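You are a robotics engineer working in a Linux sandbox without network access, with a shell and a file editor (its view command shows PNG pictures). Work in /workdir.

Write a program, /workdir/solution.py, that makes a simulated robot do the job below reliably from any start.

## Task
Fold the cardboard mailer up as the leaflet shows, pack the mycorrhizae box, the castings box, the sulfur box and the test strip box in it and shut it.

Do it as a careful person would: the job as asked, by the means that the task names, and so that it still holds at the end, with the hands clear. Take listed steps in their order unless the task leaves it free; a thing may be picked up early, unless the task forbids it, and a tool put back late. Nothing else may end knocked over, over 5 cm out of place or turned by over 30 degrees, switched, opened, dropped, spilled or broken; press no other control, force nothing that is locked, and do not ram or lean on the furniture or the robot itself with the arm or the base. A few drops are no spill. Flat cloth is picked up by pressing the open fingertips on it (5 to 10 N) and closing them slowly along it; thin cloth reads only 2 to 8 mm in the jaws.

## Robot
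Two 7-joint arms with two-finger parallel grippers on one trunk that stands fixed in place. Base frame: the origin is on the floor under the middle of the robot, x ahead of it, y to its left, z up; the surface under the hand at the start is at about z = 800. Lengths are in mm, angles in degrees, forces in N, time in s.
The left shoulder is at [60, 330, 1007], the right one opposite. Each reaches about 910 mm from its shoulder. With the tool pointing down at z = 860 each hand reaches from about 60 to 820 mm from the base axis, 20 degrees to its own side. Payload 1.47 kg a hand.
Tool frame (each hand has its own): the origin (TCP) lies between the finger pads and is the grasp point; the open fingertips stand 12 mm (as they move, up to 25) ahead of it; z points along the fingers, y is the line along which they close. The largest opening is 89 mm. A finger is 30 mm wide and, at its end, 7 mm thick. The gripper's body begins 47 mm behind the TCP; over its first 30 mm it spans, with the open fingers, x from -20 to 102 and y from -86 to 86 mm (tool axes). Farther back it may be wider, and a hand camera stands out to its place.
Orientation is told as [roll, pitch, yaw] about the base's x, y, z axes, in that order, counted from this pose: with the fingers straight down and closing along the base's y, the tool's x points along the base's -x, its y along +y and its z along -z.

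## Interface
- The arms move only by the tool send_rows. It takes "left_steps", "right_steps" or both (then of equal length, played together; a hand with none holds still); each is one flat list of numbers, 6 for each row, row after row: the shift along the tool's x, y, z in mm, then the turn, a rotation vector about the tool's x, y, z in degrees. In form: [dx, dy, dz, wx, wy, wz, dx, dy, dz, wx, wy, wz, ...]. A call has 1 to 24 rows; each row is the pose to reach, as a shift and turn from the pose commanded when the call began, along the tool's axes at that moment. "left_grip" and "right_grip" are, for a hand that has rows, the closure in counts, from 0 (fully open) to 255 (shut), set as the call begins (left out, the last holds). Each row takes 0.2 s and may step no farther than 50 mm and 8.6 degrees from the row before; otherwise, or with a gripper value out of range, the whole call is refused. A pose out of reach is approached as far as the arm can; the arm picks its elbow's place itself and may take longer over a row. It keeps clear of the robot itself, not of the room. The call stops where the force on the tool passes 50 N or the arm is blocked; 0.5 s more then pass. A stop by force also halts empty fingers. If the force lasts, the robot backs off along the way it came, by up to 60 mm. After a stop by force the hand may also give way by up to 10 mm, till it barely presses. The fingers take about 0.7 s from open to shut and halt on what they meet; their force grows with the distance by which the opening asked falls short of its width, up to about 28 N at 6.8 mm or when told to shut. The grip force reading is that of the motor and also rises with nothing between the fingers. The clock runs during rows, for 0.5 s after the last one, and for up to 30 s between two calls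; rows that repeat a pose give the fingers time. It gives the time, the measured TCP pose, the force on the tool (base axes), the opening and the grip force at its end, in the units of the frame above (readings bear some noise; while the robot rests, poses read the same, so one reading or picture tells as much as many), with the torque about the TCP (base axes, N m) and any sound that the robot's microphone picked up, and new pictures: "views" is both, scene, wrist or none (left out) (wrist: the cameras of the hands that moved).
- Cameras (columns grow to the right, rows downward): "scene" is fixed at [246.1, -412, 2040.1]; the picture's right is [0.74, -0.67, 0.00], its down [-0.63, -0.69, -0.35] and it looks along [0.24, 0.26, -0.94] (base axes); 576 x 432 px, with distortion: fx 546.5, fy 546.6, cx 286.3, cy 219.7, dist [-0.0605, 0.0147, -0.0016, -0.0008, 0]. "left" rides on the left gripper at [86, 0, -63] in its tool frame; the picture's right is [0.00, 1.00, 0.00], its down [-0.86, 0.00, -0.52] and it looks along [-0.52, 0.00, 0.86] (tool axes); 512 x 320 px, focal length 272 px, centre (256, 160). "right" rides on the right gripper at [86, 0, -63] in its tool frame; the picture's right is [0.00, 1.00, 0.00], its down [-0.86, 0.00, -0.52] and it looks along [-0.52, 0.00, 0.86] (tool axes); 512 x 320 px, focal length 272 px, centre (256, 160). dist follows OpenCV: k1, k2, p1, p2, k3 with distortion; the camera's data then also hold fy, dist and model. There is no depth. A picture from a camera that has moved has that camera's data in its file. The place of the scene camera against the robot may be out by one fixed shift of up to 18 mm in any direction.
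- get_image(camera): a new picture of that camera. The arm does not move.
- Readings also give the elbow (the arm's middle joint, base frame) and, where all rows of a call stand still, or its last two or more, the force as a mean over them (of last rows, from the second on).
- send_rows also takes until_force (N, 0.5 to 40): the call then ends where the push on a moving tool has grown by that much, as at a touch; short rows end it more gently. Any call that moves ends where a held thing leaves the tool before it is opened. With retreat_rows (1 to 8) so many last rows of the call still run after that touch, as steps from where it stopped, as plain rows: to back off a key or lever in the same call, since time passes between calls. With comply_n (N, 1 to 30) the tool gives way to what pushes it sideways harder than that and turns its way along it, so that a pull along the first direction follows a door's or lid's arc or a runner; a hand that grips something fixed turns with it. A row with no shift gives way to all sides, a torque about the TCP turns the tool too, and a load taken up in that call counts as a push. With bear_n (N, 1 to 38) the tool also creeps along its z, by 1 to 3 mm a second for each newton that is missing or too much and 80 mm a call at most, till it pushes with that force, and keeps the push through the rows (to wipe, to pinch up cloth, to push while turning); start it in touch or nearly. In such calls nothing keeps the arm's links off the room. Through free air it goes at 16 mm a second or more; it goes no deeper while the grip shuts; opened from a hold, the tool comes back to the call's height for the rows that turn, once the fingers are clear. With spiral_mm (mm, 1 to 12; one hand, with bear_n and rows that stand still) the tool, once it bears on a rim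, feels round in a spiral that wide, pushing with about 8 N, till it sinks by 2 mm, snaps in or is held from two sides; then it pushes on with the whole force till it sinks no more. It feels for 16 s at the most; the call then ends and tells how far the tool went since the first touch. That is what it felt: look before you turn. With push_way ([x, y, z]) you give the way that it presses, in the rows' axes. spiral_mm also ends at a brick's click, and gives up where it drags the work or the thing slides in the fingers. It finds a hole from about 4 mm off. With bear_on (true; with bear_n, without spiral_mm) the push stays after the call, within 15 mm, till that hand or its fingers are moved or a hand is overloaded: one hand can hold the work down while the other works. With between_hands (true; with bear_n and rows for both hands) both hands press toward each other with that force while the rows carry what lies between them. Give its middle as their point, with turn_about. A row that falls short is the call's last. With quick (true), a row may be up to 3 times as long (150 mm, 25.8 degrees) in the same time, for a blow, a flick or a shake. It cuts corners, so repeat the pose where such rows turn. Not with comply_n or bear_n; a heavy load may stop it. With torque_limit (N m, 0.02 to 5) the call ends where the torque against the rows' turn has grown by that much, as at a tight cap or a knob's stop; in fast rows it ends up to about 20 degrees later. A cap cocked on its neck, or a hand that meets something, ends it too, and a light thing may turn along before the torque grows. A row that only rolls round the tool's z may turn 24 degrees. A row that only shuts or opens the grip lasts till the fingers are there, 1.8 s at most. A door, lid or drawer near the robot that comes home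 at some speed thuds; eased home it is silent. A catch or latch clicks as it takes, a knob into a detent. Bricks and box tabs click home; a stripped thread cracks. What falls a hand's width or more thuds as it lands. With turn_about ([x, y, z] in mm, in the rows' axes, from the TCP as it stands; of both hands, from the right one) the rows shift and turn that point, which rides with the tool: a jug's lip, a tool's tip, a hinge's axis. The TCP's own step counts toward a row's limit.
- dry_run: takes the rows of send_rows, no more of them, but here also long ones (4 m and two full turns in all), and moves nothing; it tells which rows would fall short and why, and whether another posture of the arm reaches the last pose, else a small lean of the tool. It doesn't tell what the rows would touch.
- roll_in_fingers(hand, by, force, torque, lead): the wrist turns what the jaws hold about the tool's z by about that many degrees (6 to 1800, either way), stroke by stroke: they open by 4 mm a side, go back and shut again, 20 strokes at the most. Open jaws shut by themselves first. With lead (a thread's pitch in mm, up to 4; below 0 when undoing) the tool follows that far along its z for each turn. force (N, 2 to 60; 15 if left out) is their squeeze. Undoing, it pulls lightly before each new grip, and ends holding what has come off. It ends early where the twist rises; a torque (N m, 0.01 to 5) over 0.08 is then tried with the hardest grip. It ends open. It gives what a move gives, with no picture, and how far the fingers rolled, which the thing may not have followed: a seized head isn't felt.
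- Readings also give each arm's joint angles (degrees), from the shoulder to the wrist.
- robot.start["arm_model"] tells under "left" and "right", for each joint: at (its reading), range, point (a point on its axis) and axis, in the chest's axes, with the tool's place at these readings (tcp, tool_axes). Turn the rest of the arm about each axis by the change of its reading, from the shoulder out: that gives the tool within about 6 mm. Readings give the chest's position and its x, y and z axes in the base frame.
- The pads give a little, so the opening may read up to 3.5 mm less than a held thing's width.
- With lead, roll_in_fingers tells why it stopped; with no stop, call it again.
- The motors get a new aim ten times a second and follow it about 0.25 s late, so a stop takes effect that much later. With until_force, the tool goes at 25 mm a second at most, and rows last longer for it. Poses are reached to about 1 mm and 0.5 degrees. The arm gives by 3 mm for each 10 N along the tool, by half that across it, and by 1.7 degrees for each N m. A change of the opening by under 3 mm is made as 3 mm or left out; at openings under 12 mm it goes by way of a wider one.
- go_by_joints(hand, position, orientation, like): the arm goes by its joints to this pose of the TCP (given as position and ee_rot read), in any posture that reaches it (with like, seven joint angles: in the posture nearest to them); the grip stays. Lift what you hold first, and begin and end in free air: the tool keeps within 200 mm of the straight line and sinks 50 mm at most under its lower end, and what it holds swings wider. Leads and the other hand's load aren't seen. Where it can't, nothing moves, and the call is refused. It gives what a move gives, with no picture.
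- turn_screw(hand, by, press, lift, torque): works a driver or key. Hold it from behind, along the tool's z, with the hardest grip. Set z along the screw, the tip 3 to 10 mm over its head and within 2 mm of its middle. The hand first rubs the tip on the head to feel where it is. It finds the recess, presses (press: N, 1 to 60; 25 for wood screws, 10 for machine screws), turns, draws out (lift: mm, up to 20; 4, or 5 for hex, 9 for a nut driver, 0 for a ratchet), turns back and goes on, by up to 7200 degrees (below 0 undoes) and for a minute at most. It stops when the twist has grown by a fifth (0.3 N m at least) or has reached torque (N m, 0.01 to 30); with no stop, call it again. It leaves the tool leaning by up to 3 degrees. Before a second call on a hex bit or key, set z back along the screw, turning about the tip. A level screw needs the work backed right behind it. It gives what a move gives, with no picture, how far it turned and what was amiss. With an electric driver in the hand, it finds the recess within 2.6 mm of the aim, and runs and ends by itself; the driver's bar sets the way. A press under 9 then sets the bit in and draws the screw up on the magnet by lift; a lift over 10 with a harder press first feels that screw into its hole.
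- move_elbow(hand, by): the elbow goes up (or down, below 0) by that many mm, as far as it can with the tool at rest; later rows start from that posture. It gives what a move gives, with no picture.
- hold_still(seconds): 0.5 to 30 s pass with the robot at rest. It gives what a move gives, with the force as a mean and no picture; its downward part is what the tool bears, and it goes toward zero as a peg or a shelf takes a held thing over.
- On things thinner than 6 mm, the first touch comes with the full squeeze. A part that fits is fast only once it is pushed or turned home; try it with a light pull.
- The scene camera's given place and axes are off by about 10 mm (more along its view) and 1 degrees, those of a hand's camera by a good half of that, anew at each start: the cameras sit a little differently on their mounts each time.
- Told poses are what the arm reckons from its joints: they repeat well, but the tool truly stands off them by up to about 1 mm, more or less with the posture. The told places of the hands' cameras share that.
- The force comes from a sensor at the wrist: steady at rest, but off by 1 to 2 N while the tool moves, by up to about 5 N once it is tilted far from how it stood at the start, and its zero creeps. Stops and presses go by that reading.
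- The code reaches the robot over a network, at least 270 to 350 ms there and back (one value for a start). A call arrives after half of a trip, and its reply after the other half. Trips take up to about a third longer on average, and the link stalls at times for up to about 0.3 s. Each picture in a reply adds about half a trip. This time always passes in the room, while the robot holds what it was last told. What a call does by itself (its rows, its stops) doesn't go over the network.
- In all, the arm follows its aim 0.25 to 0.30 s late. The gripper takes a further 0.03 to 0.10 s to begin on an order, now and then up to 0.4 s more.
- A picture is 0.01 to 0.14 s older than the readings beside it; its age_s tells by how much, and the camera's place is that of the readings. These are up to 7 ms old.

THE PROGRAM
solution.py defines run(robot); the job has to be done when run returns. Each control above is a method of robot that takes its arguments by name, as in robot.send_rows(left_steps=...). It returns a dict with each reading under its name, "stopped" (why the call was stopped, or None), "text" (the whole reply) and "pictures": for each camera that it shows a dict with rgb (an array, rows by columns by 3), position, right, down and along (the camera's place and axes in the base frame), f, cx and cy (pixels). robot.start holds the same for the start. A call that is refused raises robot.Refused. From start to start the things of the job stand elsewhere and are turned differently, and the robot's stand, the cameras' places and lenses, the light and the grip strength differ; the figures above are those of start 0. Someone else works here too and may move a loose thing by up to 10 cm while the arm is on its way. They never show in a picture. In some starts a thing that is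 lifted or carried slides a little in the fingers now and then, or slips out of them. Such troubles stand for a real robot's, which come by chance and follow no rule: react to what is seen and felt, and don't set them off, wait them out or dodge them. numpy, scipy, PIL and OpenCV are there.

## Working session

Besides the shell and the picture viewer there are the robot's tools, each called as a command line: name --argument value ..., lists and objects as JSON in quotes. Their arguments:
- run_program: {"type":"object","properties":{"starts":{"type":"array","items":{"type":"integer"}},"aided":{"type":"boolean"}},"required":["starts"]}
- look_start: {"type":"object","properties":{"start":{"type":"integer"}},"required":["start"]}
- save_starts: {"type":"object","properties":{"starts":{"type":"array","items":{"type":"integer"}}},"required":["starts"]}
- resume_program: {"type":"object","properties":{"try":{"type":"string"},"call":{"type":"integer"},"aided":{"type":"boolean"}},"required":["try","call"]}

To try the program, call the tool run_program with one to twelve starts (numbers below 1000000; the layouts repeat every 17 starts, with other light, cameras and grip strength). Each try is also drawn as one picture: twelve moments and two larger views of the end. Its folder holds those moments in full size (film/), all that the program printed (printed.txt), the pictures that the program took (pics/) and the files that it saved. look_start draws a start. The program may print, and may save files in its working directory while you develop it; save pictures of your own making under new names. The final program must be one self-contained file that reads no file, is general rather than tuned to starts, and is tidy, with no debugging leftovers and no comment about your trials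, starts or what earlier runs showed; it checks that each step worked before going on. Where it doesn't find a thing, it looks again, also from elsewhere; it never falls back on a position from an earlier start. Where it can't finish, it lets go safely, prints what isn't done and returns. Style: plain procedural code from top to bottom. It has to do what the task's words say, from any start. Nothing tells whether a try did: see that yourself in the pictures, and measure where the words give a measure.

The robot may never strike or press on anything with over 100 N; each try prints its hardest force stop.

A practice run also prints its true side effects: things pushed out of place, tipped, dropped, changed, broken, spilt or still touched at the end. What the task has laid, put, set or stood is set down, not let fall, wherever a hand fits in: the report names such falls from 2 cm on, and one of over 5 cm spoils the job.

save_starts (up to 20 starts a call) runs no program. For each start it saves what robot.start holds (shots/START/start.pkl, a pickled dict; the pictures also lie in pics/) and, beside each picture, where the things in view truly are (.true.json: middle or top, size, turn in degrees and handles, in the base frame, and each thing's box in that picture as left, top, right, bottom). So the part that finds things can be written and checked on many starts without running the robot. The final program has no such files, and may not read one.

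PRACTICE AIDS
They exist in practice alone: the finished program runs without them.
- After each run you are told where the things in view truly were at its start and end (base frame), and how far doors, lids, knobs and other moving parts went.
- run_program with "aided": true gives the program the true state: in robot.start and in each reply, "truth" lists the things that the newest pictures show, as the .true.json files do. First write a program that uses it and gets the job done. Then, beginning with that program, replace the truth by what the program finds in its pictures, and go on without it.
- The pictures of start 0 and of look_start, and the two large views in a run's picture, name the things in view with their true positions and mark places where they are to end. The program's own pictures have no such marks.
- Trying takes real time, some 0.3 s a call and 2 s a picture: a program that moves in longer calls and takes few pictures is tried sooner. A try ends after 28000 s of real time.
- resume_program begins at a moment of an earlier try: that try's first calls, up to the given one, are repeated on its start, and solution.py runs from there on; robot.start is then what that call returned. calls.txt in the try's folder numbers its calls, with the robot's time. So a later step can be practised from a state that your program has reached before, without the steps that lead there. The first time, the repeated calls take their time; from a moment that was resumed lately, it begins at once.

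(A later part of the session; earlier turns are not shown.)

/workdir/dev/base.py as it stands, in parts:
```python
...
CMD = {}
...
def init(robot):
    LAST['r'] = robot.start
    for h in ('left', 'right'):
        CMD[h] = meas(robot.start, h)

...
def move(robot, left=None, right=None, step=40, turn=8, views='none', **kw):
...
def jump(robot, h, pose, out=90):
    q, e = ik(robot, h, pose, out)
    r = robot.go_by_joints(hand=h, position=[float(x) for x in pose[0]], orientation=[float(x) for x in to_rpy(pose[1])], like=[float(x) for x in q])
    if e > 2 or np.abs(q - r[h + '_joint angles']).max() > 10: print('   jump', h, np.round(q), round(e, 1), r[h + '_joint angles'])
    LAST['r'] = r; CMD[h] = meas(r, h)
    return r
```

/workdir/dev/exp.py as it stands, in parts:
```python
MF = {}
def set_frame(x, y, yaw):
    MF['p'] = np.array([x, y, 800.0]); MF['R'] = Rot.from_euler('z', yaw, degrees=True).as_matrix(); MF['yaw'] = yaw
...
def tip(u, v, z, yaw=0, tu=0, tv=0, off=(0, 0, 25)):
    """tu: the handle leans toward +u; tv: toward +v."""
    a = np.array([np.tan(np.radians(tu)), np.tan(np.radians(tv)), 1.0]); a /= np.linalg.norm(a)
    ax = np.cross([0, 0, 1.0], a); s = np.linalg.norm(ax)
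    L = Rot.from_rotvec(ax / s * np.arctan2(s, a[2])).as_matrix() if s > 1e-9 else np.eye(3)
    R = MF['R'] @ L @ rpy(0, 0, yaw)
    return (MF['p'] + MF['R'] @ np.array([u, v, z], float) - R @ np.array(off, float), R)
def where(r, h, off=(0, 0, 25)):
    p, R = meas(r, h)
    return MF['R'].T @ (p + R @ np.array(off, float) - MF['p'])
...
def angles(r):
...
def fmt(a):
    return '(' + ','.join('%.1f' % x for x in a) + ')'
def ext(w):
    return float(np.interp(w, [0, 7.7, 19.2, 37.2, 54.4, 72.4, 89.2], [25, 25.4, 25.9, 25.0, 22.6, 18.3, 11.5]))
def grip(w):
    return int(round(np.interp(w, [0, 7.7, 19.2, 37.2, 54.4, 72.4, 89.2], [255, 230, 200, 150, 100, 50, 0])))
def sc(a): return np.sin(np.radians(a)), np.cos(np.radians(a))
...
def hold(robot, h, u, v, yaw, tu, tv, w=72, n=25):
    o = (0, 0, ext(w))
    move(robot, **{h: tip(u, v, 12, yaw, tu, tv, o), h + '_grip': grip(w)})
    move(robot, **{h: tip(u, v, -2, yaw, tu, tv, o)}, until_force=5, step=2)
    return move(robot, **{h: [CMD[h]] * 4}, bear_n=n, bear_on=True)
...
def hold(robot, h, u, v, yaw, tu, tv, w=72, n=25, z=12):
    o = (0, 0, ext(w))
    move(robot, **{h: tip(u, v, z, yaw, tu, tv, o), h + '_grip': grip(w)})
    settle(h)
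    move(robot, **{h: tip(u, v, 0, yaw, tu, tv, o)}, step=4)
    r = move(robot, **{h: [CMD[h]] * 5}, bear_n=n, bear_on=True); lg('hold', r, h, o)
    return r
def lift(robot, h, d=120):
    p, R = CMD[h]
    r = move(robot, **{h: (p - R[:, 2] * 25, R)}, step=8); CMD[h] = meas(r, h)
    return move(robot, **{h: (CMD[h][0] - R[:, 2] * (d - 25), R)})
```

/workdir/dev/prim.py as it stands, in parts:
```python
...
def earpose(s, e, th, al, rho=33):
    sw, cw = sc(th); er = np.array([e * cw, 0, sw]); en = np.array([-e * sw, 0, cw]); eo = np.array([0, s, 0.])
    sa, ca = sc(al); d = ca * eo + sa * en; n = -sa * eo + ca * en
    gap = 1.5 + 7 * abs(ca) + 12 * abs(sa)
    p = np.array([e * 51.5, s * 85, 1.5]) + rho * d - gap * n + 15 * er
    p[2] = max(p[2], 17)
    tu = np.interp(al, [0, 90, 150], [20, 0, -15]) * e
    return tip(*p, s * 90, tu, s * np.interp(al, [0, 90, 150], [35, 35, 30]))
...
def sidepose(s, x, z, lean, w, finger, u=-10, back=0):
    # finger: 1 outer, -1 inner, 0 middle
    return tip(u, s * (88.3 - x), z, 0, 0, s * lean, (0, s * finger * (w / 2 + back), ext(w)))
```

```bash
cd /workdir; sed -n '82,96p' runs/032_start9/calls.txt | tr '\n' ';'; head -12 runs/032_start9/printed.txt | cut -c1-200; cat > dev/e2.py <<'E'
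import re
def lg(t, r, h='right', off=(0, 0, 25)):
    a = ' '.join(x for x in angles(r).split() if re.match(KEEP, x))
    m = re.search(r'\[.*?\] \S+ tilt\d+', angles(r))
    print('%-6s' % t, fmt(where(r, h, off)), 'F' + fmt(MF['R'].T @ np.array(r[h + '_force'])), 'w%.0f' % r[h + '_width'], m.group(0) if m else '', a, (r['stopped'] or '')[:60], r.get('sound', '') or '')
KEEP = 'B=|F=|row|rwt|riw|rfe|rbe'
def roll(robot, s):
    W, H = ('right', 'left') if s < 0 else ('left', 'right')
    w = 17; oi = (0, -s * w / 2, ext(w)); L = 35
    r = move(robot, **{W: sidepose(s, -65, 50, L, w, -1, -5), W + '_grip': grip(w)}); lg('behind', r, W, oi)
    r = move(robot, **{W: [sidepose(s, -66 * sc(a)[1], 1.5 + 66 * sc(a)[0], L, w, -1, -5) for a in range(50, 95, 5)]}, step=8); lg('sweep2', r, W, oi)
    for x, z, l in ((9, 65, L), (12.5, 61, L), (14.5, 56, 30), (15, 50, 20), (15, 42, 5), (15, 32, 0), (15, 20, 0)):
        r = move(robot, **{W: sidepose(s, x, z, l, w, -1, -5)}, step=3, turn=5, views='both' if z == 20 else 'none'); lg('roll', r, W, oi)
    for w in (10, 0):
        r = move(robot, **{W: [sidepose(s, 3.3, 20, 0, 10, 0, -5)] * 3, W + '_grip': grip(w)}); lg('close', r, W)
    r = move(robot, **{W: [CMD[W]] * 3, W + '_grip': grip(30)}); lg('open', r, W)
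    r = move(robot, **{W: sidepose(s, 3, 120, 0, 30, 0, -5)}, views='both'); lg('up', r, W)
def run(robot):
    init(robot); set_frame(520, 28, 1); roll(robot, -1)
E
cat dev/base.py dev/m9.py dev/exp.py dev/prim.py dev/e2.py > solution.py
```

```text
82 235.8 s send_rows;83 237.2 s send_rows;84 239.1 s send_rows;85 242.4 s send_rows;86 243.6 s send_rows;87 245.2 s send_rows;88 246.6 s send_rows;89 248.2 s send_rows;90 252.1 s hold_still;91 254.3 s send_rows;92 255.9 s send_rows;93 258.2 s send_rows;94 260.2 s send_rows;95 262.4 s send_rows;96 263.9 s send_rows;table   (-25.9,-204.1,-0.1) F(-0.1,-0.6,2.1) w45 @[520, 28, 801] 1 tilt0 B=71.1 F=75.9 lbe=-0.9 lfe=-1.3 rbe=82.3 rfe=83.4  
pre     (-25.6,-197.9,-0.2) F(-1.9,-10.1,4.8) w47 @[520, 28, 801] 1 tilt0 B=71.1 F=75.9 lbe=-0.9 lfe=-1.3 rbe=82.3 rfe=83.4  
arc     (-25.5,-170.8,42.7) F(-1.9,-5.1,6.8) w46 @[520, 28, 801] 1 tilt0 B=71.1 F=75.9 lbe=-0.9 lfe=-1.3 rbe=82.3 rfe=83.4 riw=62.5 rwt=4  
deep    (-26.2,-161.2,37.8) F(-0.1,-1.8,0.0) w45 @[520, 28, 801] 1 tilt0 B=71.1 F=75.9 lbe=-0.9 lfe=-1.3 rbe=82.3 rfe=83.4 riw=49.7 row=7.3 rwt=8.3  
sweep   (-14.6,-139.6,64.4) F(-0.8,-1.6,0.0) w45 @[520, 28, 801] 1 tilt0 B=71.1 F=75.9 lbe=-0.9 lfe=-1.3 rbe=82.3 rfe=83.4 riw=54.1 row=27.7 rwt=10.7  
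sweep   (-5.2,-101.2,80.8) F(-1.1,-1.5,1.0) w45 @[520, 28, 801] 1 tilt0 B=71.1 F=75.9 lbe=-0.9 lfe=-1.3 rfe=83.4 riw=59.4 rlw=53.1 row=54.2 rwt=11.9  
sweep   (-5.0,-53.3,73.6) F(-0.5,-0.2,1.8) w45 @[520, 28, 801] 1 tilt0 B=71.1 F=75.9 lbe=-0.9 lfe=-1.3 rfe=89.3 riw=62.1 rlw=53.1 row=89.5 rwt=12  
rel     (-6.2,-227.5,89.4) F(-0.1,-0.2,-0.3) w45 @[520, 28, 801] 1 tilt0 B=71.1 F=75.9 lbe=-0.9 lfe=-1.3 riw=33.8 rwt=1.4  
behind  (-4.8,-174.0,69.7) F(0.0,0.0,0.0) w39 @[520, 28, 801] 1 tilt0 B=71.1 F=75.9 lbe=-0.9 lfe=-1.3 riw=33.8 row=48.6 rwt=1.4  
sweep2  (-4.8,-131.8,73.7) F(0.2,0.2,-0.3) w39 @[520, 28, 801] 1 tilt0 B=71.1 F=75.9 lbe=-0.9 lfe=-1.3 rfe=83.4 riw=33.8 row=53.6 rwt=1.4  
sweep2  (-4.9,-94.5,80.1) F(-0.0,-0.4,-0.1) w39 @[520, 28, 801] 1 tilt0 B=71.1 F=75.9 lfe=-1.3 rbe=84.3 rfe=85.4 riw=37.3 rlw=53.1 row=77.2 rwt=2.8  
sweep2  (-4.7,-61.2,71.4) F(0.1,-1.4,1.4) w39 @[520, 28, 801] 1 tilt0 B=71.1 F=75.8 lfe=-1.3 rbe=101.7 rfe=105.8 riw=52.9 rlw=53.1 row=94 rwt=9.3  
```

resume_program --try "032_start9" --call 91 --aided true

```text
start 9: the program ran to its end; ended at 277 s after 13 calls; force stops 3, the hardest at 63 N; side effects: kit box is still touched; picture: runs/033_start9/film.png
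truly, at the start (base frame, mm): cardboard mailer middle [599.0, 67.0, 801.0], turned -100.0 degrees; mycorrhizae box middle [522.0, 305.0, 810.0], turned -31.0 degrees; cardboard mailer inside top [603.0, 66.0, 803.0], turned -100.0 degrees; castings box middle [617.0, 309.0, 810.0], turned -9.0 degrees; sulfur box middle [499.0, -262.0, 810.0], turned 16.0 degrees; test strip box middle [615.0, -255.0, 810.0], turned 11.0 degrees; cardboard mailer right front ear middle [505.0, -26.0, 801.0], turned to -0.0 degrees (shut 90.0, open 0.0); cardboard mailer right inner wall middle [569.0, -105.0, 801.0], turned to -0.0 degrees (shut 90.0, open 0.0); cardboard mailer right wall top middle [574.0, -76.0, 801.0], turned to -0.0 degrees (shut 90.0, open 0.0); cardboard mailer right outer wall middle [579.0, -47.0, 801.0], turned to -0.0 degrees (shut 90.0, open 0.0); cardboard mailer front wall middle [522.0, 80.0, 801.0], turned to 0.0 degrees (shut 90.0, open 0.0); cardboard mailer right back ear middle [656.0, -52.0, 801.0], turned to 0.0 degrees (shut 90.0, open 0.0); cardboard mailer back wall middle [676.0, 53.0, 801.0], turned to -0.0 degrees (shut 90.0, open 0.0); cardboard mailer left front ear middle [542.0, 185.0, 801.0], turned to -0.0 degrees (shut 90.0, open 0.0); cardboard mailer right lid wing middle [735.0, -55.0, 801.0], turned to 0.0 degrees (shut 90.0, open 0.0); cardboard mailer lid middle [751.0, 40.0, 801.0], turned to -0.0 degrees (shut 90.0, open 0.0)
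truly, at the end (base frame, mm): cardboard mailer middle [523.0, 32.0, 801.0], turned -88.0 degrees; mycorrhizae box middle [522.0, 305.0, 810.0], turned -31.0 degrees; cardboard mailer inside top [527.0, 32.0, 803.0], turned -88.0 degrees; castings box middle [617.0, 309.0, 810.0], turned -9.0 degrees; sulfur box middle [499.0, -262.0, 810.0], turned 16.0 degrees; test strip box middle [615.0, -255.0, 810.0], turned 11.0 degrees; cardboard mailer left outer wall middle [520.0, 147.0, 802.0], turned to 0.2 degrees (shut 90.0, open 0.0); cardboard mailer front wall middle [464.0, 30.0, 827.0], turned to 73.2 degrees (shut 90.0, open 0.0); cardboard mailer left front ear middle [461.0, 137.0, 825.0], turned to -1.3 degrees (shut 90.0, open 0.0); cardboard mailer right inner wall middle [526.0, -69.0, 868.0], turned to 57.2 degrees (shut 90.0, open 0.0); cardboard mailer back wall middle [583.0, 33.0, 827.0], turned to 71.4 degrees (shut 90.0, open 0.0); cardboard mailer right lid wing middle [595.0, -55.0, 905.0], turned to 53.0 degrees (shut 90.0, open 0.0); cardboard mailer left back ear middle [580.0, 141.0, 825.0], turned to -0.8 degrees (shut 90.0, open 0.0); cardboard mailer right wall top middle [527.0, -88.0, 848.0], turned to 28.2 degrees (shut 90.0, open 0.0); cardboard mailer right front ear middle [488.0, -57.0, 832.0], turned to 83.4 degrees (shut 90.0, open 0.0); cardboard mailer right back ear middle [564.0, -55.0, 832.0], turned to 82.3 degrees (shut 90.0, open 0.0)
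truly, parts that move: cardboard mailer right front ear turns from 90 (shut) to 0 (open) degrees: -0 at the start, -0 to 119.4 on the way, 83.4 at the end; cardboard mailer right inner wall turns from 90 (shut) to 0 (open) degrees: -0 at the start, -0 to 108.5 on the way, 57.2 at the end; cardboard mailer right wall top turns from 90 (shut) to 0 (open) degrees: -0 at the start, -0.1 to 54.5 on the way, 28.2 at the end; cardboard mailer right outer wall turns from 90 (shut) to 0 (open) degrees: -0 at the start, -0 to 96.6 on the way, 84.8 at the end; cardboard mailer front wall turns from 90 (shut) to 0 (open) degrees: 0 at the start, 0 to 75.9 on the way, 73.2 at the end; cardboard mailer right back ear turns from 90 (shut) to 0 (open) degrees: 0 at the start, 0 to 109.5 on the way, 82.3 at the end; cardboard mailer back wall turns from 90 (shut) to 0 (open) degrees: -0 at the start, -0 to 71.5 on the way, 71.4 at the end; cardboard mailer left front ear turns from 90 (shut) to 0 (open) degrees: -0 at the start, -1.3 to -0 on the way, -1.3 at the end
53.5,49.8) F(0.1,0.1,-0.1) w17 [520, 28, 801] 1 tilt0 B=71.1 F=75.9 rfe=83.4 riw=33.8 row=48.6 rwt=1.4  
sweep2 (-4.0,-89.4,67.8) F(-0.1,-0.5,1.0) w17 [520, 28, 801] 1 tilt0 B=71.1 F=75.9 rbe=88.7 rfe=88.8 riw=34 row=88 rwt=1.9  
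roll   (-3.9,-80.5,65.7) F(-0.1,-1.8,1.2) w17 [520, 28, 801] 1 tilt0 B=71.1 F=75.9 rbe=100.2 rfe=103.8 riw=41.1 row=93.5 rwt=6  
roll   (-3.6,-76.9,63.2) F(-1.5,-1.9,4.5) w17 [520, 28, 801] 1 tilt0 B=71.1 F=75.8 rbe=105 rfe=111.3 riw=50.7 row=95 rwt=11.2  
roll   (-4.0,-73.8,60.0) F(-1.6,-1.2,7.9) w18 [520, 28, 801] 1 tilt0 B=70.8 F=74.7 rbe=109.5 rfe=119.4 riw=60.9 row=96.6 rwt=18.2  
roll   (-3.6,-72.3,53.6) F(-1.5,-0.5,7.4) w18 [520, 28, 801] 1 tilt0 B=70.4 F=73.7 rbe=109 rfe=109.4 riw=62.1 row=95.2 rwt=53.9  
roll   (-2.8,-69.3,51.1) F(-1.7,2.0,14.9) w18 [521, 28, 801] 1 tilt0 B=70.5 F=73.7 rbe=109.1 rfe=109.3 riw=64.9 row=95.2 rwt=54.5  
roll   (-2.4,-67.5,49.5) F(-5.8,-0.2,29.6) w22 [521, 27, 801] 1 tilt0 B=70.6 F=73.6 rbe=108.4 rfe=109.4 riw=67.9 row=95.2 rwt=53.5  
   NOTE stopped in row 4 (right hand): the force on the tool passed its limit at 53 N (the readings are from after the stop); the commanded pose is now the measured one [[159.5, -32.7, -119.6, 107.3, -33.1, 59.2, -127.5]]
roll   (-1.1,-67.8,51.3) F(-2.2,-4.7,8.1) w16 [522, 29, 801] 1 tilt0 B=71.2 F=73.5 rbe=107.3 rfe=108.6 riw=73.3 row=95.1 rwt=51.2 stopped in row 4 (right hand): the force on the tool passed  
   NOTE stopped in row 3 (right hand): the force on the tool passed its limit at 63 N (the readings are from after the stop); the commanded pose is now the measured one [[158.8, -32.7, -119.2, 107.7, -33.3, 58.6, -127.5]]
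close  (-0.1,-77.1,51.2) F(-0.9,-3.1,2.7) w14 [523, 30, 801] 1 tilt0 B=71.5 F=73.5 rbe=103.1 rfe=103.5 riw=86.3 row=93.9 rwt=47 stopped in row 3 (right hand): the force on the tool passed  
   NOTE stopped in row 3 (right hand): the force on the tool passed its limit at 59 N (the readings are from after the stop); the commanded pose is now the measured one [[158.4, -32.8, -119.0, 107.8, -33.5, 58.5, -127.7]]
close  (0.7,-78.6,51.2) F(-1.0,-3.5,3.3) w12 [523, 31, 801] 1 tilt0 B=71.4 F=73.2 rbe=97 rfe=97.1 riw=108.5 row=92.4 rwt=36.9 stopped in row 3 (right hand): the force on the tool passed  
open   (0.8,-78.7,51.6) F(-0.0,-0.2,1.1) w29 [523, 32, 801] 2 tilt0 B=71.4 F=73.2 rbe=87.4 rfe=87.6 riw=80.5 row=84.8 rwt=36.1  
up     (-4.7,-84.0,120.0) F(0.1,0.2,-0.1) w29 [523, 32, 801] 2 tilt0 B=71.4 F=73.2 rbe=82.3 rfe=83.4 riw=57.2 rwt=28.2
```

```bash
cd /workdir; python3 - <<'E'
s=open('dev/e2.py').read()
s=s.replace("((9, 65, L), (12.5, 61, L), (14.5, 56, 30), (15, 50, 20), (15, 42, 5), (15, 32, 0), (15, 20, 0))","((12.5, 61, L), (14, 56, L), (13, 52, L), (8, 52, L), (7, 48, 30), (8, 43, 20), (10, 36, 8), (11.5, 20, 0))")
s=s.replace("lg('roll', r, W, oi)\n","lg('roll', r, W, oi)\n        if r['stopped']: return\n")
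open('dev/e2.py','w').write(s)
E
cat dev/base.py dev/m9.py dev/exp.py dev/prim.py dev/e2.py > solution.py
```

```text
(no output)
```

resume_program --try "032_start9" --call 91 --aided true

```text
start 9: the program ran to its end; ended at 270 s after 10 calls; force stops 0; side effects: kit box is still touched; kit box right side is still touched; kit box right inner is still touched; picture: runs/034_start9/film.png
truly, at the start (base frame, mm): cardboard mailer middle [599.0, 67.0, 801.0], turned -100.0 degrees; mycorrhizae box middle [522.0, 305.0, 810.0], turned -31.0 degrees; cardboard mailer inside top [603.0, 66.0, 803.0], turned -100.0 degrees; castings box middle [617.0, 309.0, 810.0], turned -9.0 degrees; sulfur box middle [499.0, -262.0, 810.0], turned 16.0 degrees; test strip box middle [615.0, -255.0, 810.0], turned 11.0 degrees; cardboard mailer right front ear middle [505.0, -26.0, 801.0], turned to -0.0 degrees (shut 90.0, open 0.0); cardboard mailer right inner wall middle [569.0, -105.0, 801.0], turned to -0.0 degrees (shut 90.0, open 0.0); cardboard mailer right wall top middle [574.0, -76.0, 801.0], turned to -0.0 degrees (shut 90.0, open 0.0); cardboard mailer right outer wall middle [579.0, -47.0, 801.0], turned to -0.0 degrees (shut 90.0, open 0.0); cardboard mailer front wall middle [522.0, 80.0, 801.0], turned to 0.0 degrees (shut 90.0, open 0.0); cardboard mailer right back ear middle [656.0, -52.0, 801.0], turned to 0.0 degrees (shut 90.0, open 0.0); cardboard mailer back wall middle [676.0, 53.0, 801.0], turned to -0.0 degrees (shut 90.0, open 0.0); cardboard mailer left front ear middle [542.0, 185.0, 801.0], turned to -0.0 degrees (shut 90.0, open 0.0); cardboard mailer right lid wing middle [735.0, -55.0, 801.0], turned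 to 0.0 degrees (shut 90.0, open 0.0); cardboard mailer lid middle [751.0, 40.0, 801.0], turned to -0.0 degrees (shut 90.0, open 0.0)
truly, at the end (base frame, mm): cardboard mailer middle [521.0, 27.0, 801.0], turned -89.0 degrees; mycorrhizae box middle [522.0, 305.0, 810.0], turned -31.0 degrees; cardboard mailer inside top [525.0, 28.0, 803.0], turned -89.0 degrees; castings box middle [617.0, 309.0, 810.0], turned -9.0 degrees; test strip box middle [615.0, -255.0, 810.0], turned 11.0 degrees; cardboard mailer right wall top middle [522.0, -60.0, 857.0], turned to 49.2 degrees (shut 90.0, open 0.0); cardboard mailer right inner wall middle [522.0, -41.0, 839.0], turned to 93.4 degrees (shut 90.0, open 0.0); cardboard mailer right outer wall middle [522.0, -62.0, 828.0], turned to 88.2 degrees (shut 90.0, open 0.0); cardboard mailer right front ear middle [485.0, -59.0, 832.0], turned to 88.8 degrees (shut 90.0, open 0.0); cardboard mailer right back ear middle [561.0, -57.0, 832.0], turned to 88.8 degrees (shut 90.0, open 0.0); cardboard mailer left outer wall middle [518.0, 142.0, 802.0], turned to 0.0 degrees (shut 90.0, open 0.0); cardboard mailer front wall middle [462.0, 26.0, 827.0], turned to 73.8 degrees (shut 90.0, open 0.0); cardboard mailer left front ear middle [460.0, 134.0, 825.0], turned to -1.3 degrees (shut 90.0, open 0.0); cardboard mailer right lid wing middle [592.0, -60.0, 905.0], turned to 53.1 degrees (shut 90.0, open 0.0); cardboard mailer back wall middle [581.0, 29.0, 827.0], turned to 71.1 degrees (shut 90.0, open 0.0); cardboard mailer left back ear middle [578.0, 136.0, 825.0], turned to -0.8 degrees (shut 90.0, open 0.0)
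truly, parts that move: cardboard mailer right front ear turns from 90 (shut) to 0 (open) degrees: -0 at the start, -0 to 117.6 on the way, 88.8 at the end; cardboard mailer right inner wall turns from 90 (shut) to 0 (open) degrees: -0 at the start, -0 to 93.4 on the way, 93.4 at the end; cardboard mailer right wall top turns from 90 (shut) to 0 (open) degrees: -0 at the start, -0 to 60.9 on the way, 49.2 at the end; cardboard mailer right outer wall turns from 90 (shut) to 0 (open) degrees: -0 at the start, -0 to 96.4 on the way, 88.2 at the end; cardboard mailer front wall turns from 90 (shut) to 0 (open) degrees: 0 at the start, 0 to 75.9 on the way, 73.8 at the end; cardboard mailer right back ear turns from 90 (shut) to 0 (open) degrees: 0 at the start, 0 to 108.9 on the way, 88.8 at the end; cardboard mailer back wall turns from 90 (shut) to 0 (open) degrees: -0 at the start, -0 to 71.1 on the way, 71.1 at the end; cardboard mailer left front ear turns from 90 (shut) to 0 (open) degrees: -0 at the start, -1.3 to -0 on the way, -1.3 at the end
behind (-4.3,-153.5,49.8) F(0.1,0.1,-0.1) w17 [520, 28, 801] 1 tilt0 B=71.1 F=75.9 rfe=83.4 riw=33.8 row=48.6 rwt=1.4  
sweep2 (-4.0,-89.4,67.8) F(-0.1,-0.5,1.0) w17 [520, 28, 801] 1 tilt0 B=71.1 F=75.9 rbe=88.7 rfe=88.8 riw=34 row=88 rwt=1.9  
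roll   (-3.7,-77.0,62.9) F(-2.2,-2.1,5.6) w17 [520, 28, 801] 1 tilt0 B=71.1 F=75.8 rbe=105.1 rfe=111.4 riw=51.5 row=95 rwt=11.5  
roll   (-3.8,-74.4,60.5) F(-1.6,-1.4,8.7) w18 [520, 28, 801] 1 tilt0 B=71 F=74.8 rbe=108.9 rfe=117.6 riw=59.9 row=96.4 rwt=16.6  
roll   (-3.5,-74.2,56.8) F(-0.7,1.1,9.0) w18 [520, 28, 801] 1 tilt0 B=70.6 F=73.8 rbe=103.2 rfe=105.1 riw=62.3 row=94.3 rwt=38.9  
roll   (-3.6,-79.0,55.7) F(-1.3,0.6,7.9) w18 [520, 28, 801] 1 tilt0 B=70.6 F=73.8 rbe=90.5 rfe=89.3 riw=59.6 row=88.2 rwt=53.1  
roll   (-3.6,-79.5,54.2) F(-3.0,0.7,11.7) w18 [521, 28, 801] 1 tilt0 B=70.7 F=73.8 rbe=91.2 rfe=90 riw=58 row=87.7 rwt=60.9  
roll   (-2.4,-77.5,52.2) F(-1.9,0.4,15.6) w18 [521, 27, 801] 1 tilt0 B=70.8 F=73.8 rbe=92.4 rfe=92.1 riw=67.9 row=88.7 rwt=58.7  
roll   (-1.7,-74.3,44.8) F(-0.7,2.1,13.9) w18 [521, 27, 801] 1 tilt0 B=70.9 F=73.8 rbe=89.6 rfe=89.7 riw=87.7 row=88.3 rwt=53.5  
roll   (-1.4,-73.8,43.0) F(1.0,0.5,0.4) w19 [521, 27, 801] 1 tilt0 B=71.1 F=73.8 rbe=88.8 rfe=88.8 riw=93.2 row=88.2 rwt=49.4 stopped in row 1 (right hand): the held thing left the tool;
```

```bash
cd /workdir; python3 - <<'E'
s=open('dev/e2.py').read()
a=s.index('    for x, z, l in'); b=s.index('def run')
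s=s[:a]+'''    for x, z, l in ((12.5, 61, L), (14, 56, L), (13, 52, L), (7, 52, L), (5, 48, L), (5, 44, L), (5, 40, L)):
        r = move(robot, **{W: sidepose(s, x, z, l, w, -1, -5)}, step=3, turn=5); lg('roll', r, W, oi)
        if r['stopped']: return
    r = robot.hold_still(seconds=10); lg('wait', r, W, oi)
    for c in ('left', 'right'): robot.get_image(camera=c)
    for t in r['truth']:
        if 'right' in t['name']: print(t['name'][17:], t['centre'], t.get('pivot'), t.get('handles'))
'''+s[b:]
open('dev/e2.py','w').write(s)
E
cat dev/base.py dev/m9.py dev/exp.py dev/prim.py dev/e2.py > solution.py
```

```text
(no output)
```

resume_program --try "032_start9" --call 91 --aided true

```text
start 9: the program ran to its end; ended at 280 s after 12 calls; force stops 0; side effects: kit box is still touched; kit box right inner is still touched; picture: runs/035_start9/film.png
truly, at the start (base frame, mm): cardboard mailer middle [599.0, 67.0, 801.0], turned -100.0 degrees; mycorrhizae box middle [522.0, 305.0, 810.0], turned -31.0 degrees; cardboard mailer inside top [603.0, 66.0, 803.0], turned -100.0 degrees; castings box middle [617.0, 309.0, 810.0], turned -9.0 degrees; sulfur box middle [499.0, -262.0, 810.0], turned 16.0 degrees; test strip box middle [615.0, -255.0, 810.0], turned 11.0 degrees; cardboard mailer right front ear middle [505.0, -26.0, 801.0], turned to -0.0 degrees (shut 90.0, open 0.0); cardboard mailer right inner wall middle [569.0, -105.0, 801.0], turned to -0.0 degrees (shut 90.0, open 0.0); cardboard mailer right wall top middle [574.0, -76.0, 801.0], turned to -0.0 degrees (shut 90.0, open 0.0); cardboard mailer right outer wall middle [579.0, -47.0, 801.0], turned to -0.0 degrees (shut 90.0, open 0.0); cardboard mailer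 front wall middle [522.0, 80.0, 801.0], turned to 0.0 degrees (shut 90.0, open 0.0); cardboard mailer right back ear middle [656.0, -52.0, 801.0], turned to 0.0 degrees (shut 90.0, open 0.0); cardboard mailer back wall middle [676.0, 53.0, 801.0], turned to -0.0 degrees (shut 90.0, open 0.0); cardboard mailer left front ear middle [542.0, 185.0, 801.0], turned to -0.0 degrees (shut 90.0, open 0.0); cardboard mailer right lid wing middle [735.0, -55.0, 801.0], turned to 0.0 degrees (shut 90.0, open 0.0); cardboard mailer lid middle [751.0, 40.0, 801.0], turned to -0.0 degrees (shut 90.0, open 0.0)
truly, at the end (base frame, mm): cardboard mailer middle [521.0, 27.0, 801.0], turned -89.0 degrees; mycorrhizae box middle [522.0, 305.0, 810.0], turned -31.0 degrees; cardboard mailer inside top [525.0, 27.0, 803.0], turned -89.0 degrees; castings box middle [617.0, 309.0, 810.0], turned -9.0 degrees; test strip box middle [615.0, -255.0, 810.0], turned 11.0 degrees; cardboard mailer right wall top middle [522.0, -60.0, 856.0], turned to 57.6 degrees (shut 90.0, open 0.0); cardboard mailer right outer wall middle [522.0, -62.0, 828.0], turned to 87.6 degrees (shut 90.0, open 0.0); cardboard mailer right inner wall middle [522.0, -39.0, 840.0], turned to 79.7 degrees (shut 90.0, open 0.0); cardboard mailer right front ear middle [485.0, -59.0, 832.0], turned to 88.6 degrees (shut 90.0, open 0.0); cardboard mailer right back ear middle [560.0, -57.0, 832.0], turned to 88.5 degrees (shut 90.0, open 0.0); cardboard mailer left outer wall middle [519.0, 142.0, 802.0], turned to 0.0 degrees (shut 90.0, open 0.0); cardboard mailer front wall middle [462.0, 26.0, 827.0], turned to 73.8 degrees (shut 90.0, open 0.0); cardboard mailer left front ear middle [460.0, 133.0, 825.0], turned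 to -1.3 degrees (shut 90.0, open 0.0); cardboard mailer right lid wing middle [591.0, -60.0, 905.0], turned to 53.1 degrees (shut 90.0, open 0.0); cardboard mailer back wall middle [580.0, 28.0, 827.0], turned to 72.1 degrees (shut 90.0, open 0.0); cardboard mailer left back ear middle [578.0, 136.0, 825.0], turned to -0.8 degrees (shut 90.0, open 0.0)
truly, parts that move: cardboard mailer right front ear turns from 90 (shut) to 0 (open) degrees: -0 at the start, -0 to 117 on the way, 88.6 at the end; cardboard mailer right inner wall turns from 90 (shut) to 0 (open) degrees: -0 at the start, -0 to 79.7 on the way, 79.7 at the end; cardboard mailer right wall top turns from 90 (shut) to 0 (open) degrees: -0 at the start, -0 to 60.3 on the way, 57.6 at the end; cardboard mailer right outer wall turns from 90 (shut) to 0 (open) degrees: -0 at the start, -0 to 96.3 on the way, 87.6 at the end; cardboard mailer front wall turns from 90 (shut) to 0 (open) degrees: 0 at the start, 0 to 75.9 on the way, 73.8 at the end; cardboard mailer right back ear turns from 90 (shut) to 0 (open) degrees: 0 at the start, 0 to 108.8 on the way, 88.5 at the end; cardboard mailer back wall turns from 90 (shut) to 0 (open) degrees: -0 at the start, -0 to 72.1 on the way, 72.1 at the end; cardboard mailer left front ear turns from 90 (shut) to 0 (open) degrees: -0 at the start, -1.3 to -0 on the way, -1.3 at the end
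behind (-4.3,-153.5,50.2) F(0.0,0.1,-0.2) w17 [520, 28, 801] 1 tilt0 B=71.1 F=75.9 rfe=83.4 riw=33.8 row=48.6 rwt=1.4  
sweep2 (-3.7,-88.7,67.6) F(-0.4,-0.6,0.7) w17 [520, 28, 801] 1 tilt0 B=71.1 F=75.9 rbe=89 rfe=89.1 riw=33.8 row=88.8 rwt=1.7  
roll   (-3.7,-76.9,62.9) F(-2.1,-1.9,5.3) w17 [520, 28, 801] 1 tilt0 B=71.1 F=75.8 rbe=105.1 rfe=111.4 riw=51.6 row=95 rwt=11.5  
roll   (-3.9,-74.5,60.5) F(-1.7,-1.4,8.7) w18 [520, 28, 801] 1 tilt0 B=71.1 F=74.9 rbe=108.8 rfe=117 riw=60.8 row=96.3 rwt=15.9  
roll   (-3.5,-73.9,57.2) F(-0.6,0.9,9.0) w18 [520, 28, 801] 1 tilt0 B=70.6 F=73.8 rbe=103.8 rfe=106.7 riw=62.1 row=94.7 rwt=36.2  
roll   (-3.6,-80.2,56.4) F(-0.6,0.8,7.9) w18 [520, 28, 801] 1 tilt0 B=70.6 F=73.8 rbe=88.4 rfe=88.5 riw=60.9 row=87.3 rwt=48.9  
roll   (-3.7,-81.3,54.6) F(-1.7,1.8,11.4) w18 [521, 28, 801] 1 tilt0 B=70.6 F=73.8 rbe=87.7 rfe=88 riw=58.7 row=85.8 rwt=59.9  
roll   (-3.4,-80.9,54.1) F(-3.8,0.9,16.8) w19 [521, 27, 801] 1 tilt0 B=70.7 F=73.8 rbe=88.3 rfe=88.2 riw=60.8 row=86.4 rwt=60.3  
roll   (-3.3,-80.1,52.9) F(-5.6,0.9,23.6) w19 [521, 27, 801] 1 tilt0 B=70.8 F=73.8 rbe=89.8 rfe=89.5 riw=66.5 row=87.6 rwt=60.1  
wait   (-2.6,-79.7,51.3) F(-2.0,3.4,18.6) w19 [521, 27, 801] 1 tilt0 B=72 F=73.8 rbe=88.5 rfe=88.6 riw=79.3 row=87.5 rwt=57.6  
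right wall top [522.0, -60.0, 856.0] [522.0, -63.0, 854.0] None
right outer wall [522.0, -62.0, 828.0] [522.0, -61.0, 801.0] None
right inner wall [522.0, -39.0, 840.0] [522.0, -58.0, 858.0] [[522.0, -26.0, 827.0]]
right front ear [485.0, -59.0, 832.0] [463.0, -59.0, 828.0] [[503.0, -59.0, 833.0]]
right back ear [560.0, -57.0, 832.0] [582.0, -56.0, 827.0] [[543.0, -58.0, 834.0]]
right lid wing [591.0, -60.0, 905.0] [605.0, -48.0, 898.0] [[581.0, -70.0, 919.0]]
```

```bash
cd /workdir; python3 - <<'E'
s=open('dev/e2.py').read()
a=s.index("KEEP = ")
open('dev/lg.py','w').write(s[:a])
E
cat > dev/e2.py <<'E'
KEEP = 'B=|F=|row|lfe|lbe|llw'
def ears(robot, s, th=85):
    W = 'right' if s < 0 else 'left'
    for e in (-1, 1):
        p = earpose(s, e, th, -25); out = MF['R'] @ np.array([0, s, 0.7])
        r = move(robot, **{W: [(p[0] + 25 * out + [0, 0, 70], p[1]), (p[0] + 25 * out, p[1]), p], W + '_grip': 255}, step=25)
        r = move(robot, **{W: [earpose(s, e, th, a) for a in range(-10, 151, 10)]}); lg('ear', r, W)
        robot.hold_still(seconds=5)
        p = earpose(s, e, th, 50)
        r = move(robot, **{W: [earpose(s, e, th, a) for a in range(140, 49, -10)] + [(p[0] + 25 * out + [0, 0, 60], p[1])]}); lg('rel', r, W)
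def run(robot):
    init(robot); set_frame(520, 28, 1)
    lift(robot, 'left', 130); jump(robot, 'left', tip(-60, 200, 150, 90, 0, 35))
    move(robot, right=[tip(-8, -200, 170, 0, 0, -20), tip(-8, -60, 150, 0, 0, -20)])
    r = hold(robot, 'right', -8, -15, 0, 0, -20, w=0, z=20)
    ears(robot, 1)
    jump(robot, 'left', tip(0, 89, 110, 0))
    lift(robot, 'right', 150)
    r = move(robot, right=[sidepose(-1, -105, 140, 35, 17, -1, -5), sidepose(-1, -85, 60, 35, 17, -1, -5)], right_grip=grip(17), views='both'); lg('back', r)
E
cat dev/base.py dev/m9.py dev/exp.py dev/prim.py dev/lg.py dev/e2.py > solution.py
```

```text
(no output)
```

resume_program --try "032_start9" --call 91 --aided true

```text
start 9: the program ran to its end; ended at 314 s after 19 calls; force stops 1, the hardest at 50 N; side effects: none; picture: runs/036_start9/film.png
truly, at the start (base frame, mm): cardboard mailer middle [599.0, 67.0, 801.0], turned -100.0 degrees; mycorrhizae box middle [522.0, 305.0, 810.0], turned -31.0 degrees; cardboard mailer inside top [603.0, 66.0, 803.0], turned -100.0 degrees; castings box middle [617.0, 309.0, 810.0], turned -9.0 degrees; sulfur box middle [499.0, -262.0, 810.0], turned 16.0 degrees; test strip box middle [615.0, -255.0, 810.0], turned 11.0 degrees; cardboard mailer right front ear middle [505.0, -26.0, 801.0], turned to -0.0 degrees (shut 90.0, open 0.0); cardboard mailer right inner wall middle [569.0, -105.0, 801.0], turned to -0.0 degrees (shut 90.0, open 0.0); cardboard mailer right wall top middle [574.0, -76.0, 801.0], turned to -0.0 degrees (shut 90.0, open 0.0); cardboard mailer right outer wall middle [579.0, -47.0, 801.0], turned to -0.0 degrees (shut 90.0, open 0.0); cardboard mailer front wall middle [522.0, 80.0, 801.0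], turned to 0.0 degrees (shut 90.0, open 0.0); cardboard mailer right back ear middle [656.0, -52.0, 801.0], turned to 0.0 degrees (shut 90.0, open 0.0); cardboard mailer back wall middle [676.0, 53.0, 801.0], turned to -0.0 degrees (shut 90.0, open 0.0); cardboard mailer left front ear middle [542.0, 185.0, 801.0], turned to -0.0 degrees (shut 90.0, open 0.0); cardboard mailer right lid wing middle [735.0, -55.0, 801.0], turned to 0.0 degrees (shut 90.0, open 0.0); cardboard mailer lid middle [751.0, 40.0, 801.0], turned to -0.0 degrees (shut 90.0, open 0.0)
truly, at the end (base frame, mm): cardboard mailer middle [523.0, 26.0, 801.0], turned -91.0 degrees; mycorrhizae box middle [522.0, 305.0, 810.0], turned -31.0 degrees; cardboard mailer inside top [527.0, 26.0, 803.0], turned -91.0 degrees; castings box middle [617.0, 309.0, 810.0], turned -9.0 degrees; sulfur box middle [499.0, -262.0, 810.0], turned 16.0 degrees; test strip box middle [615.0, -255.0, 810.0], turned 11.0 degrees; cardboard mailer right inner wall middle [521.0, -107.0, 871.0], turned to 33.7 degrees (shut 90.0, open 0.0); cardboard mailer left lid wing middle [576.0, 114.0, 906.0], turned to 51.5 degrees (shut 90.0, open 0.0); cardboard mailer right wall top middle [521.0, -101.0, 843.0], turned to 1.4 degrees (shut 90.0, open 0.0); cardboard mailer right outer wall middle [522.0, -81.0, 821.0], turned to 47.0 degrees (shut 90.0, open 0.0); cardboard mailer left front ear middle [489.0, 114.0, 831.0], turned to 83.4 degrees (shut 90.0, open 0.0); cardboard mailer left back ear middle [561.0, 121.0, 829.0], turned to 59.1 degrees (shut 90.0, open 0.0); cardboard mailer lid middle [590.0, 25.0, 903.0], turned to 0.6 degrees (shut 90.0, open 0.0); cardboard mailer right front ear middle [486.0, -61.0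, 831.0], turned to 83.3 degrees (shut 90.0, open 0.0); cardboard mailer right back ear middle [555.0, -63.0, 830.0], turned to 82.3 degrees (shut 90.0, open 0.0); cardboard mailer right lid wing middle [573.0, -64.0, 906.0], turned to 53.0 degrees (shut 90.0, open 0.0)
truly, parts that move: cardboard mailer right front ear turns from 90 (shut) to 0 (open) degrees: -0 at the start, -0 to 83.4 on the way, 83.3 at the end; cardboard mailer right inner wall turns from 90 (shut) to 0 (open) degrees: -0 at the start, -0 to 33.8 on the way, 33.7 at the end; cardboard mailer right wall top turns from 90 (shut) to 0 (open) degrees: -0 at the start, -0 to 1.4 on the way, 1.4 at the end; cardboard mailer right outer wall turns from 90 (shut) to 0 (open) degrees: -0 at the start, -0 to 48.6 on the way, 47 at the end; cardboard mailer front wall turns from 90 (shut) to 0 (open) degrees: 0 at the start, 0 to 77.4 on the way, 76 at the end; cardboard mailer right back ear turns from 90 (shut) to 0 (open) degrees: 0 at the start, 0 to 82.3 on the way, 82.3 at the end; cardboard mailer back wall turns from 90 (shut) to 0 (open) degrees: -0 at the start, -0 to 81.5 on the way, 81.5 at the end; cardboard mailer left front ear turns from 90 (shut) to 0 (open) degrees: -0 at the start, -1.3 to 143.5 on the way, 83.4 at the end
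hold   (-6.2,-14.4,2.0) F(-6.4,-10.6,22.1) w0 [520, 28, 801] 1 tilt0 B=71.1 F=75.9 lfe=-1.3 row=48.6  
ear    (-24.4,63.0,19.7) F(0.3,0.4,0.4) w0 [521, 28, 801] 1 tilt0 B=71.1 F=77.4 lbe=-0.9 lfe=143.5 row=47.4  
rel    (-37.0,142.8,94.8) F(-0.1,0.2,-0.3) w0 [521, 28, 801] 1 tilt0 B=71.1 F=76 lfe=83.5 row=47.4  
   NOTE stopped in row 15 (right hand): the force on the tool passed its limit at 50 N (the readings are from after the stop); the commanded pose is now the measured one [[64.9, 22.9, -54.8, 126.4, 73.4, 51.4, -128.0]]
ear    (18.2,90.8,18.3) F(-0.3,-0.5,0.0) w0 [523, 27, 801] 0 tilt0 B=79.5 F=76 lbe=99 lfe=83.4 llw=26.1 stopped in row 15 (right hand): the force on the tool passed 
rel    (38.3,145.4,95.5) F(-0.1,-0.1,-0.2) w0 [523, 27, 801] 0 tilt0 B=74.9 F=76 lbe=59.1 lfe=83.4 llw=26.6 row=47  
back   (-4.5,-180.4,56.3) F(0.2,-0.0,-0.4) w17 [523, 26, 801] -1 tilt0 lbe=59.1 lfe=83.4 llw=51.5 row=47
```

```bash
cd /workdir; tail -1 runs/036_start9/calls.txt; cat > dev/e2.py <<'E'
KEEP = 'B=|F=|row|rwt|riw|rfe|rbe'
def pinch(robot):
    global KEEP
    K = KEEP; KEEP = 'B=|F=|lfe|lbe'
    o = (0, 0, ext(60))
    r = move(robot, left=[tip(3, 92, 80, 0), tip(3, 92, 10, 0)], left_grip=grip(60), step=15); lg('over', r, 'left')
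    r = move(robot, left=[tip(3, 85, 10, 0)] * 3, left_grip=grip(14)); lg('narrow', r, 'left')
    r = move(robot, left=[tip(0, 85, 21, 0)] * 2); lg('raise', r, 'left')
    r = move(robot, left=[tip(0, 85, 21, 0)] * 3, left_grip=255); lg('shut', r, 'left')
    for z in (15, 10, 5, 0):
        r = move(robot, left=[tip(0, 85, z, 0)], step=3); lg('down', r, 'left')
    KEEP = K
def roll(robot, s):
    W, H = ('right', 'left') if s < 0 else ('left', 'right')
    w = 17; oi = (0, -s * w / 2, ext(w)); L = 35
    r = move(robot, **{W: [sidepose(s, -66 * sc(a)[1], 1.5 + 66 * sc(a)[0], L, w, -1, -5) for a in range(45, 95, 5)]}, step=8); lg('sweep2', r, W, oi)
    for x, z, l in ((12.5, 61, L), (14, 56, L), (13, 52, L), (8, 52, L), (7, 48, 30), (8, 43, 20), (10, 36, 8), (11.5, 20, 0)):
        r = move(robot, **{W: sidepose(s, x, z, l, w, -1, -5)}, step=3, turn=5, views='both' if z == 20 else 'none'); lg('roll', r, W, oi)
        if r['stopped'] and 'held' not in r['stopped']: return
    for w in (10, 0):
        r = move(robot, **{W: [sidepose(s, 3.3, 20, 0, 10, 0, -5)] * 3, W + '_grip': grip(w)}); lg('close', r, W)
    r = move(robot, **{W: [CMD[W]] * 3, W + '_grip': grip(30)}); lg('open', r, W)
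    r = move(robot, **{W: sidepose(s, 3, 120, 0, 30, 0, -5)}, views='both'); lg('up', r, W)
def run(robot):
    init(robot); set_frame(523, 26, -0.7); pinch(robot); roll(robot, -1)
E
cat dev/base.py dev/m9.py dev/exp.py dev/prim.py dev/lg.py dev/e2.py > solution.py
```

```text
110 313.6 s send_rows
```

resume_program --try "036_start9" --call 110 --aided true

```text
start 9: the program ran to its end; ended at 353 s after 21 calls; force stops 1, the hardest at 50 N; side effects: kit box left front ear is still touched; kit box left dust is still touched; picture: runs/037_start9/film.png
truly, at the start (base frame, mm): cardboard mailer middle [599.0, 67.0, 801.0], turned -100.0 degrees; mycorrhizae box middle [522.0, 305.0, 810.0], turned -31.0 degrees; cardboard mailer inside top [603.0, 66.0, 803.0], turned -100.0 degrees; castings box middle [617.0, 309.0, 810.0], turned -9.0 degrees; sulfur box middle [499.0, -262.0, 810.0], turned 16.0 degrees; test strip box middle [615.0, -255.0, 810.0], turned 11.0 degrees; cardboard mailer right front ear middle [505.0, -26.0, 801.0], turned to -0.0 degrees (shut 90.0, open 0.0); cardboard mailer right inner wall middle [569.0, -105.0, 801.0], turned to -0.0 degrees (shut 90.0, open 0.0); cardboard mailer right wall top middle [574.0, -76.0, 801.0], turned to -0.0 degrees (shut 90.0, open 0.0); cardboard mailer right outer wall middle [579.0, -47.0, 801.0], turned to -0.0 degrees (shut 90.0, open 0.0); cardboard mailer front wall middle [522.0, 80.0, 801.0], turned to 0.0 degrees (shut 90.0, open 0.0); cardboard mailer right back ear middle [656.0, -52.0, 801.0], turned to 0.0 degrees (shut 90.0, open 0.0); cardboard mailer back wall middle [676.0, 53.0, 801.0], turned to -0.0 degrees (shut 90.0, open 0.0); cardboard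 mailer left front ear middle [542.0, 185.0, 801.0], turned to -0.0 degrees (shut 90.0, open 0.0); cardboard mailer right lid wing middle [735.0, -55.0, 801.0], turned to 0.0 degrees (shut 90.0, open 0.0); cardboard mailer lid middle [751.0, 40.0, 801.0], turned to -0.0 degrees (shut 90.0, open 0.0)
truly, at the end (base frame, mm): cardboard mailer middle [525.0, 25.0, 802.0], turned -90.0 degrees; cardboard mailer inside top [529.0, 25.0, 804.0], turned -90.0 degrees; castings box middle [617.0, 309.0, 810.0], turned -9.0 degrees; sulfur box middle [499.0, -262.0, 810.0], turned 16.0 degrees; test strip box middle [615.0, -255.0, 810.0], turned 11.0 degrees; cardboard mailer left front ear middle [496.0, 110.0, 829.0], turned to 90.9 degrees (shut 90.0, open 0.0); cardboard mailer left outer wall middle [526.0, 140.0, 803.0], turned to 0.9 degrees (shut 90.0, open 0.0); cardboard mailer left back ear middle [580.0, 122.0, 833.0], turned to 58.9 degrees (shut 90.0, open 0.0); cardboard mailer right inner wall middle [526.0, -95.0, 875.0], turned to 48.1 degrees (shut 90.0, open 0.0); cardboard mailer left lid wing middle [598.0, 111.0, 891.0], turned to 62.7 degrees (shut 90.0, open 0.0); cardboard mailer left inner wall middle [526.0, 199.0, 804.0], turned to 0.3 degrees (shut 90.0, open 0.0); cardboard mailer front wall middle [473.0, 26.0, 829.0], turned to 88.5 degrees (shut 90.0, open 0.0); cardboard mailer right lid wing middle [601.0, -66.0, 891.0], turned to 42.1 degrees (shut 90.0, open 0.0); cardboard mailer right wall top middle [525.0, -98.0, 847.0], turned to 1.5 degrees (shut 90.0, open 0.0); cardboard mailer back wall middle [595.0, 25.0, 821.0], turned to 47.5 degrees (shut 90.0, open 0.0); cardboard mailer right front ear middle [495.0, -61.0, 829.0],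 turned to 85.2 degrees (shut 90.0, open 0.0)
truly, parts that move: cardboard mailer right front ear turns from 90 (shut) to 0 (open) degrees: -0 at the start, -0 to 110.2 on the way, 85.2 at the end; cardboard mailer right inner wall turns from 90 (shut) to 0 (open) degrees: -0 at the start, -0 to 86.2 on the way, 48.1 at the end; cardboard mailer right wall top turns from 90 (shut) to 0 (open) degrees: -0 at the start, -0 to 13.2 on the way, 1.5 at the end; cardboard mailer right outer wall turns from 90 (shut) to 0 (open) degrees: -0 at the start, -0 to 91.3 on the way, 89.3 at the end; cardboard mailer front wall turns from 90 (shut) to 0 (open) degrees: 0 at the start, 0 to 89.7 on the way, 88.5 at the end; cardboard mailer right back ear turns from 90 (shut) to 0 (open) degrees: 0 at the start, 0 to 92.4 on the way, 89.4 at the end; cardboard mailer back wall turns from 90 (shut) to 0 (open) degrees: -0 at the start, -0 to 81.5 on the way, 47.5 at the end; cardboard mailer left front ear turns from 90 (shut) to 0 (open) degrees: -0 at the start, -1.3 to 143.5 on the way, 90.9 at the end
over   (5.0,90.8,13.6) F(-0.2,-0.0,6.1) w59 [525, 25, 811] -1 tilt11 F=76 lbe=59 lfe=83.4  
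narrow (4.9,84.2,12.3) F(-0.0,1.0,5.3) w15 [524, 25, 808] -1 tilt7 B=53.2 F=76 lbe=59 lfe=83.8  
raise  (0.1,84.9,21.2) F(0.1,1.0,2.2) w14 [524, 25, 803] -1 tilt2 B=58.5 F=75.9 lbe=59 lfe=83.5  
shut   (0.3,84.9,21.3) F(0.1,0.8,2.6) w3 [524, 25, 804] -1 tilt2 B=58.7 F=75.9 lbe=59 lfe=90.4  
down   (0.2,84.4,17.6) F(-2.0,1.4,6.2) w3 [524, 25, 802] -1 tilt0 B=52.7 F=78 lbe=59 lfe=90.4  
down   (1.0,84.2,16.1) F(-2.2,2.9,11.9) w3 [524, 25, 801] -1 tilt0 B=50.2 F=80.1 lbe=59 lfe=91  
down   (2.0,83.8,12.7) F(-0.4,2.9,13.6) w3 [524, 25, 801] -1 tilt0 B=46.6 F=84.5 lbe=59 lfe=91.1  
down   (3.4,83.9,9.3) F(0.2,2.0,15.2) w3 [524, 25, 802] -1 tilt0 B=42.9 F=89.2 lbe=59 lfe=91.3  
sweep2 (-5.1,-88.6,67.1) F(0.7,-1.2,-0.1) w17 [524, 25, 802] -1 tilt0 rbe=88.8 rfe=89.4 riw=34.9 row=89.1 rwt=3.4  
roll   (-5.0,-75.4,64.7) F(-2.3,-4.0,7.9) w18 [524, 25, 801] -1 tilt0 rbe=91.9 rfe=90.3 riw=55.4 row=90.6 rwt=13.2  
roll   (-5.3,-74.5,63.9) F(-5.6,-7.8,17.7) w19 [524, 25, 801] 0 tilt0 rbe=92 rfe=101.2 riw=60.9 row=90.9 rwt=11.6  
roll   (-5.2,-74.4,63.6) F(-8.4,-8.6,25.1) w19 [524, 25, 801] 0 tilt0 rbe=92.3 rfe=110.2 riw=62.5 row=91.2 rwt=10.9  
roll   (-4.7,-79.4,64.7) F(-1.3,-2.6,3.3) w16 [524, 25, 802] -1 tilt0 rbe=92.2 rfe=104.7 riw=52.4 row=91 rwt=11.5 stopped in row 2 (right hand): the held thing left the tool; 
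roll   (-4.3,-80.6,61.2) F(-8.7,-8.0,28.5) w18 [524, 25, 801] -1 tilt0 rbe=92.4 rfe=110.1 riw=68.3 row=91.3 rwt=11.2  
roll   (-4.6,-74.0,59.5) F(-8.8,-1.0,32.7) w22 [524, 25, 801] -1 tilt0 rbe=88.5 rfe=89.4 riw=84.7 row=88.8 rwt=4.1  
roll   (-2.7,-74.6,49.4) F(0.1,-2.3,2.8) w24 [524, 26, 802] 0 tilt0 rbe=91.2 rfe=90.1 riw=66.2 row=90.5 rwt=8.7 stopped in row 3 (right hand): the held thing left the tool; 
roll   (-2.0,-74.7,27.0) F(0.0,-1.0,13.6) w34 [524, 26, 801] 0 tilt0 F=89.7 rbe=87.6 rfe=89.3 riw=85.8 row=87.6 rwt=6.5  
close  (-2.1,-83.3,27.7) F(-0.5,-2.1,15.2) w34 [524, 26, 801] 0 tilt0 F=89.7 rbe=87.6 rfe=89.3 riw=86.1 row=87.6 rwt=6.5  
close  (-2.1,-83.4,27.7) F(-0.4,-2.1,15.3) w34 [524, 26, 801] 0 tilt0 F=89.6 rbe=87.6 rfe=89.3 riw=86.2 row=87.5 rwt=6.5  
open   (-2.2,-82.4,30.8) F(0.1,-0.5,3.1) w34 [524, 26, 802] -1 tilt0 F=89.1 rbe=89.4 rfe=89.4 riw=80.4 row=89.3 rwt=6.4 stopped in row 3 (right hand): the held thing left the tool; 
up     (-5.0,-85.7,118.8) F(0.0,-0.2,-0.5) w30 [525, 25, 802] 0 tilt1 B=47.4 F=88.6 rfe=85.2 riw=48.1 rwt=1.5
```

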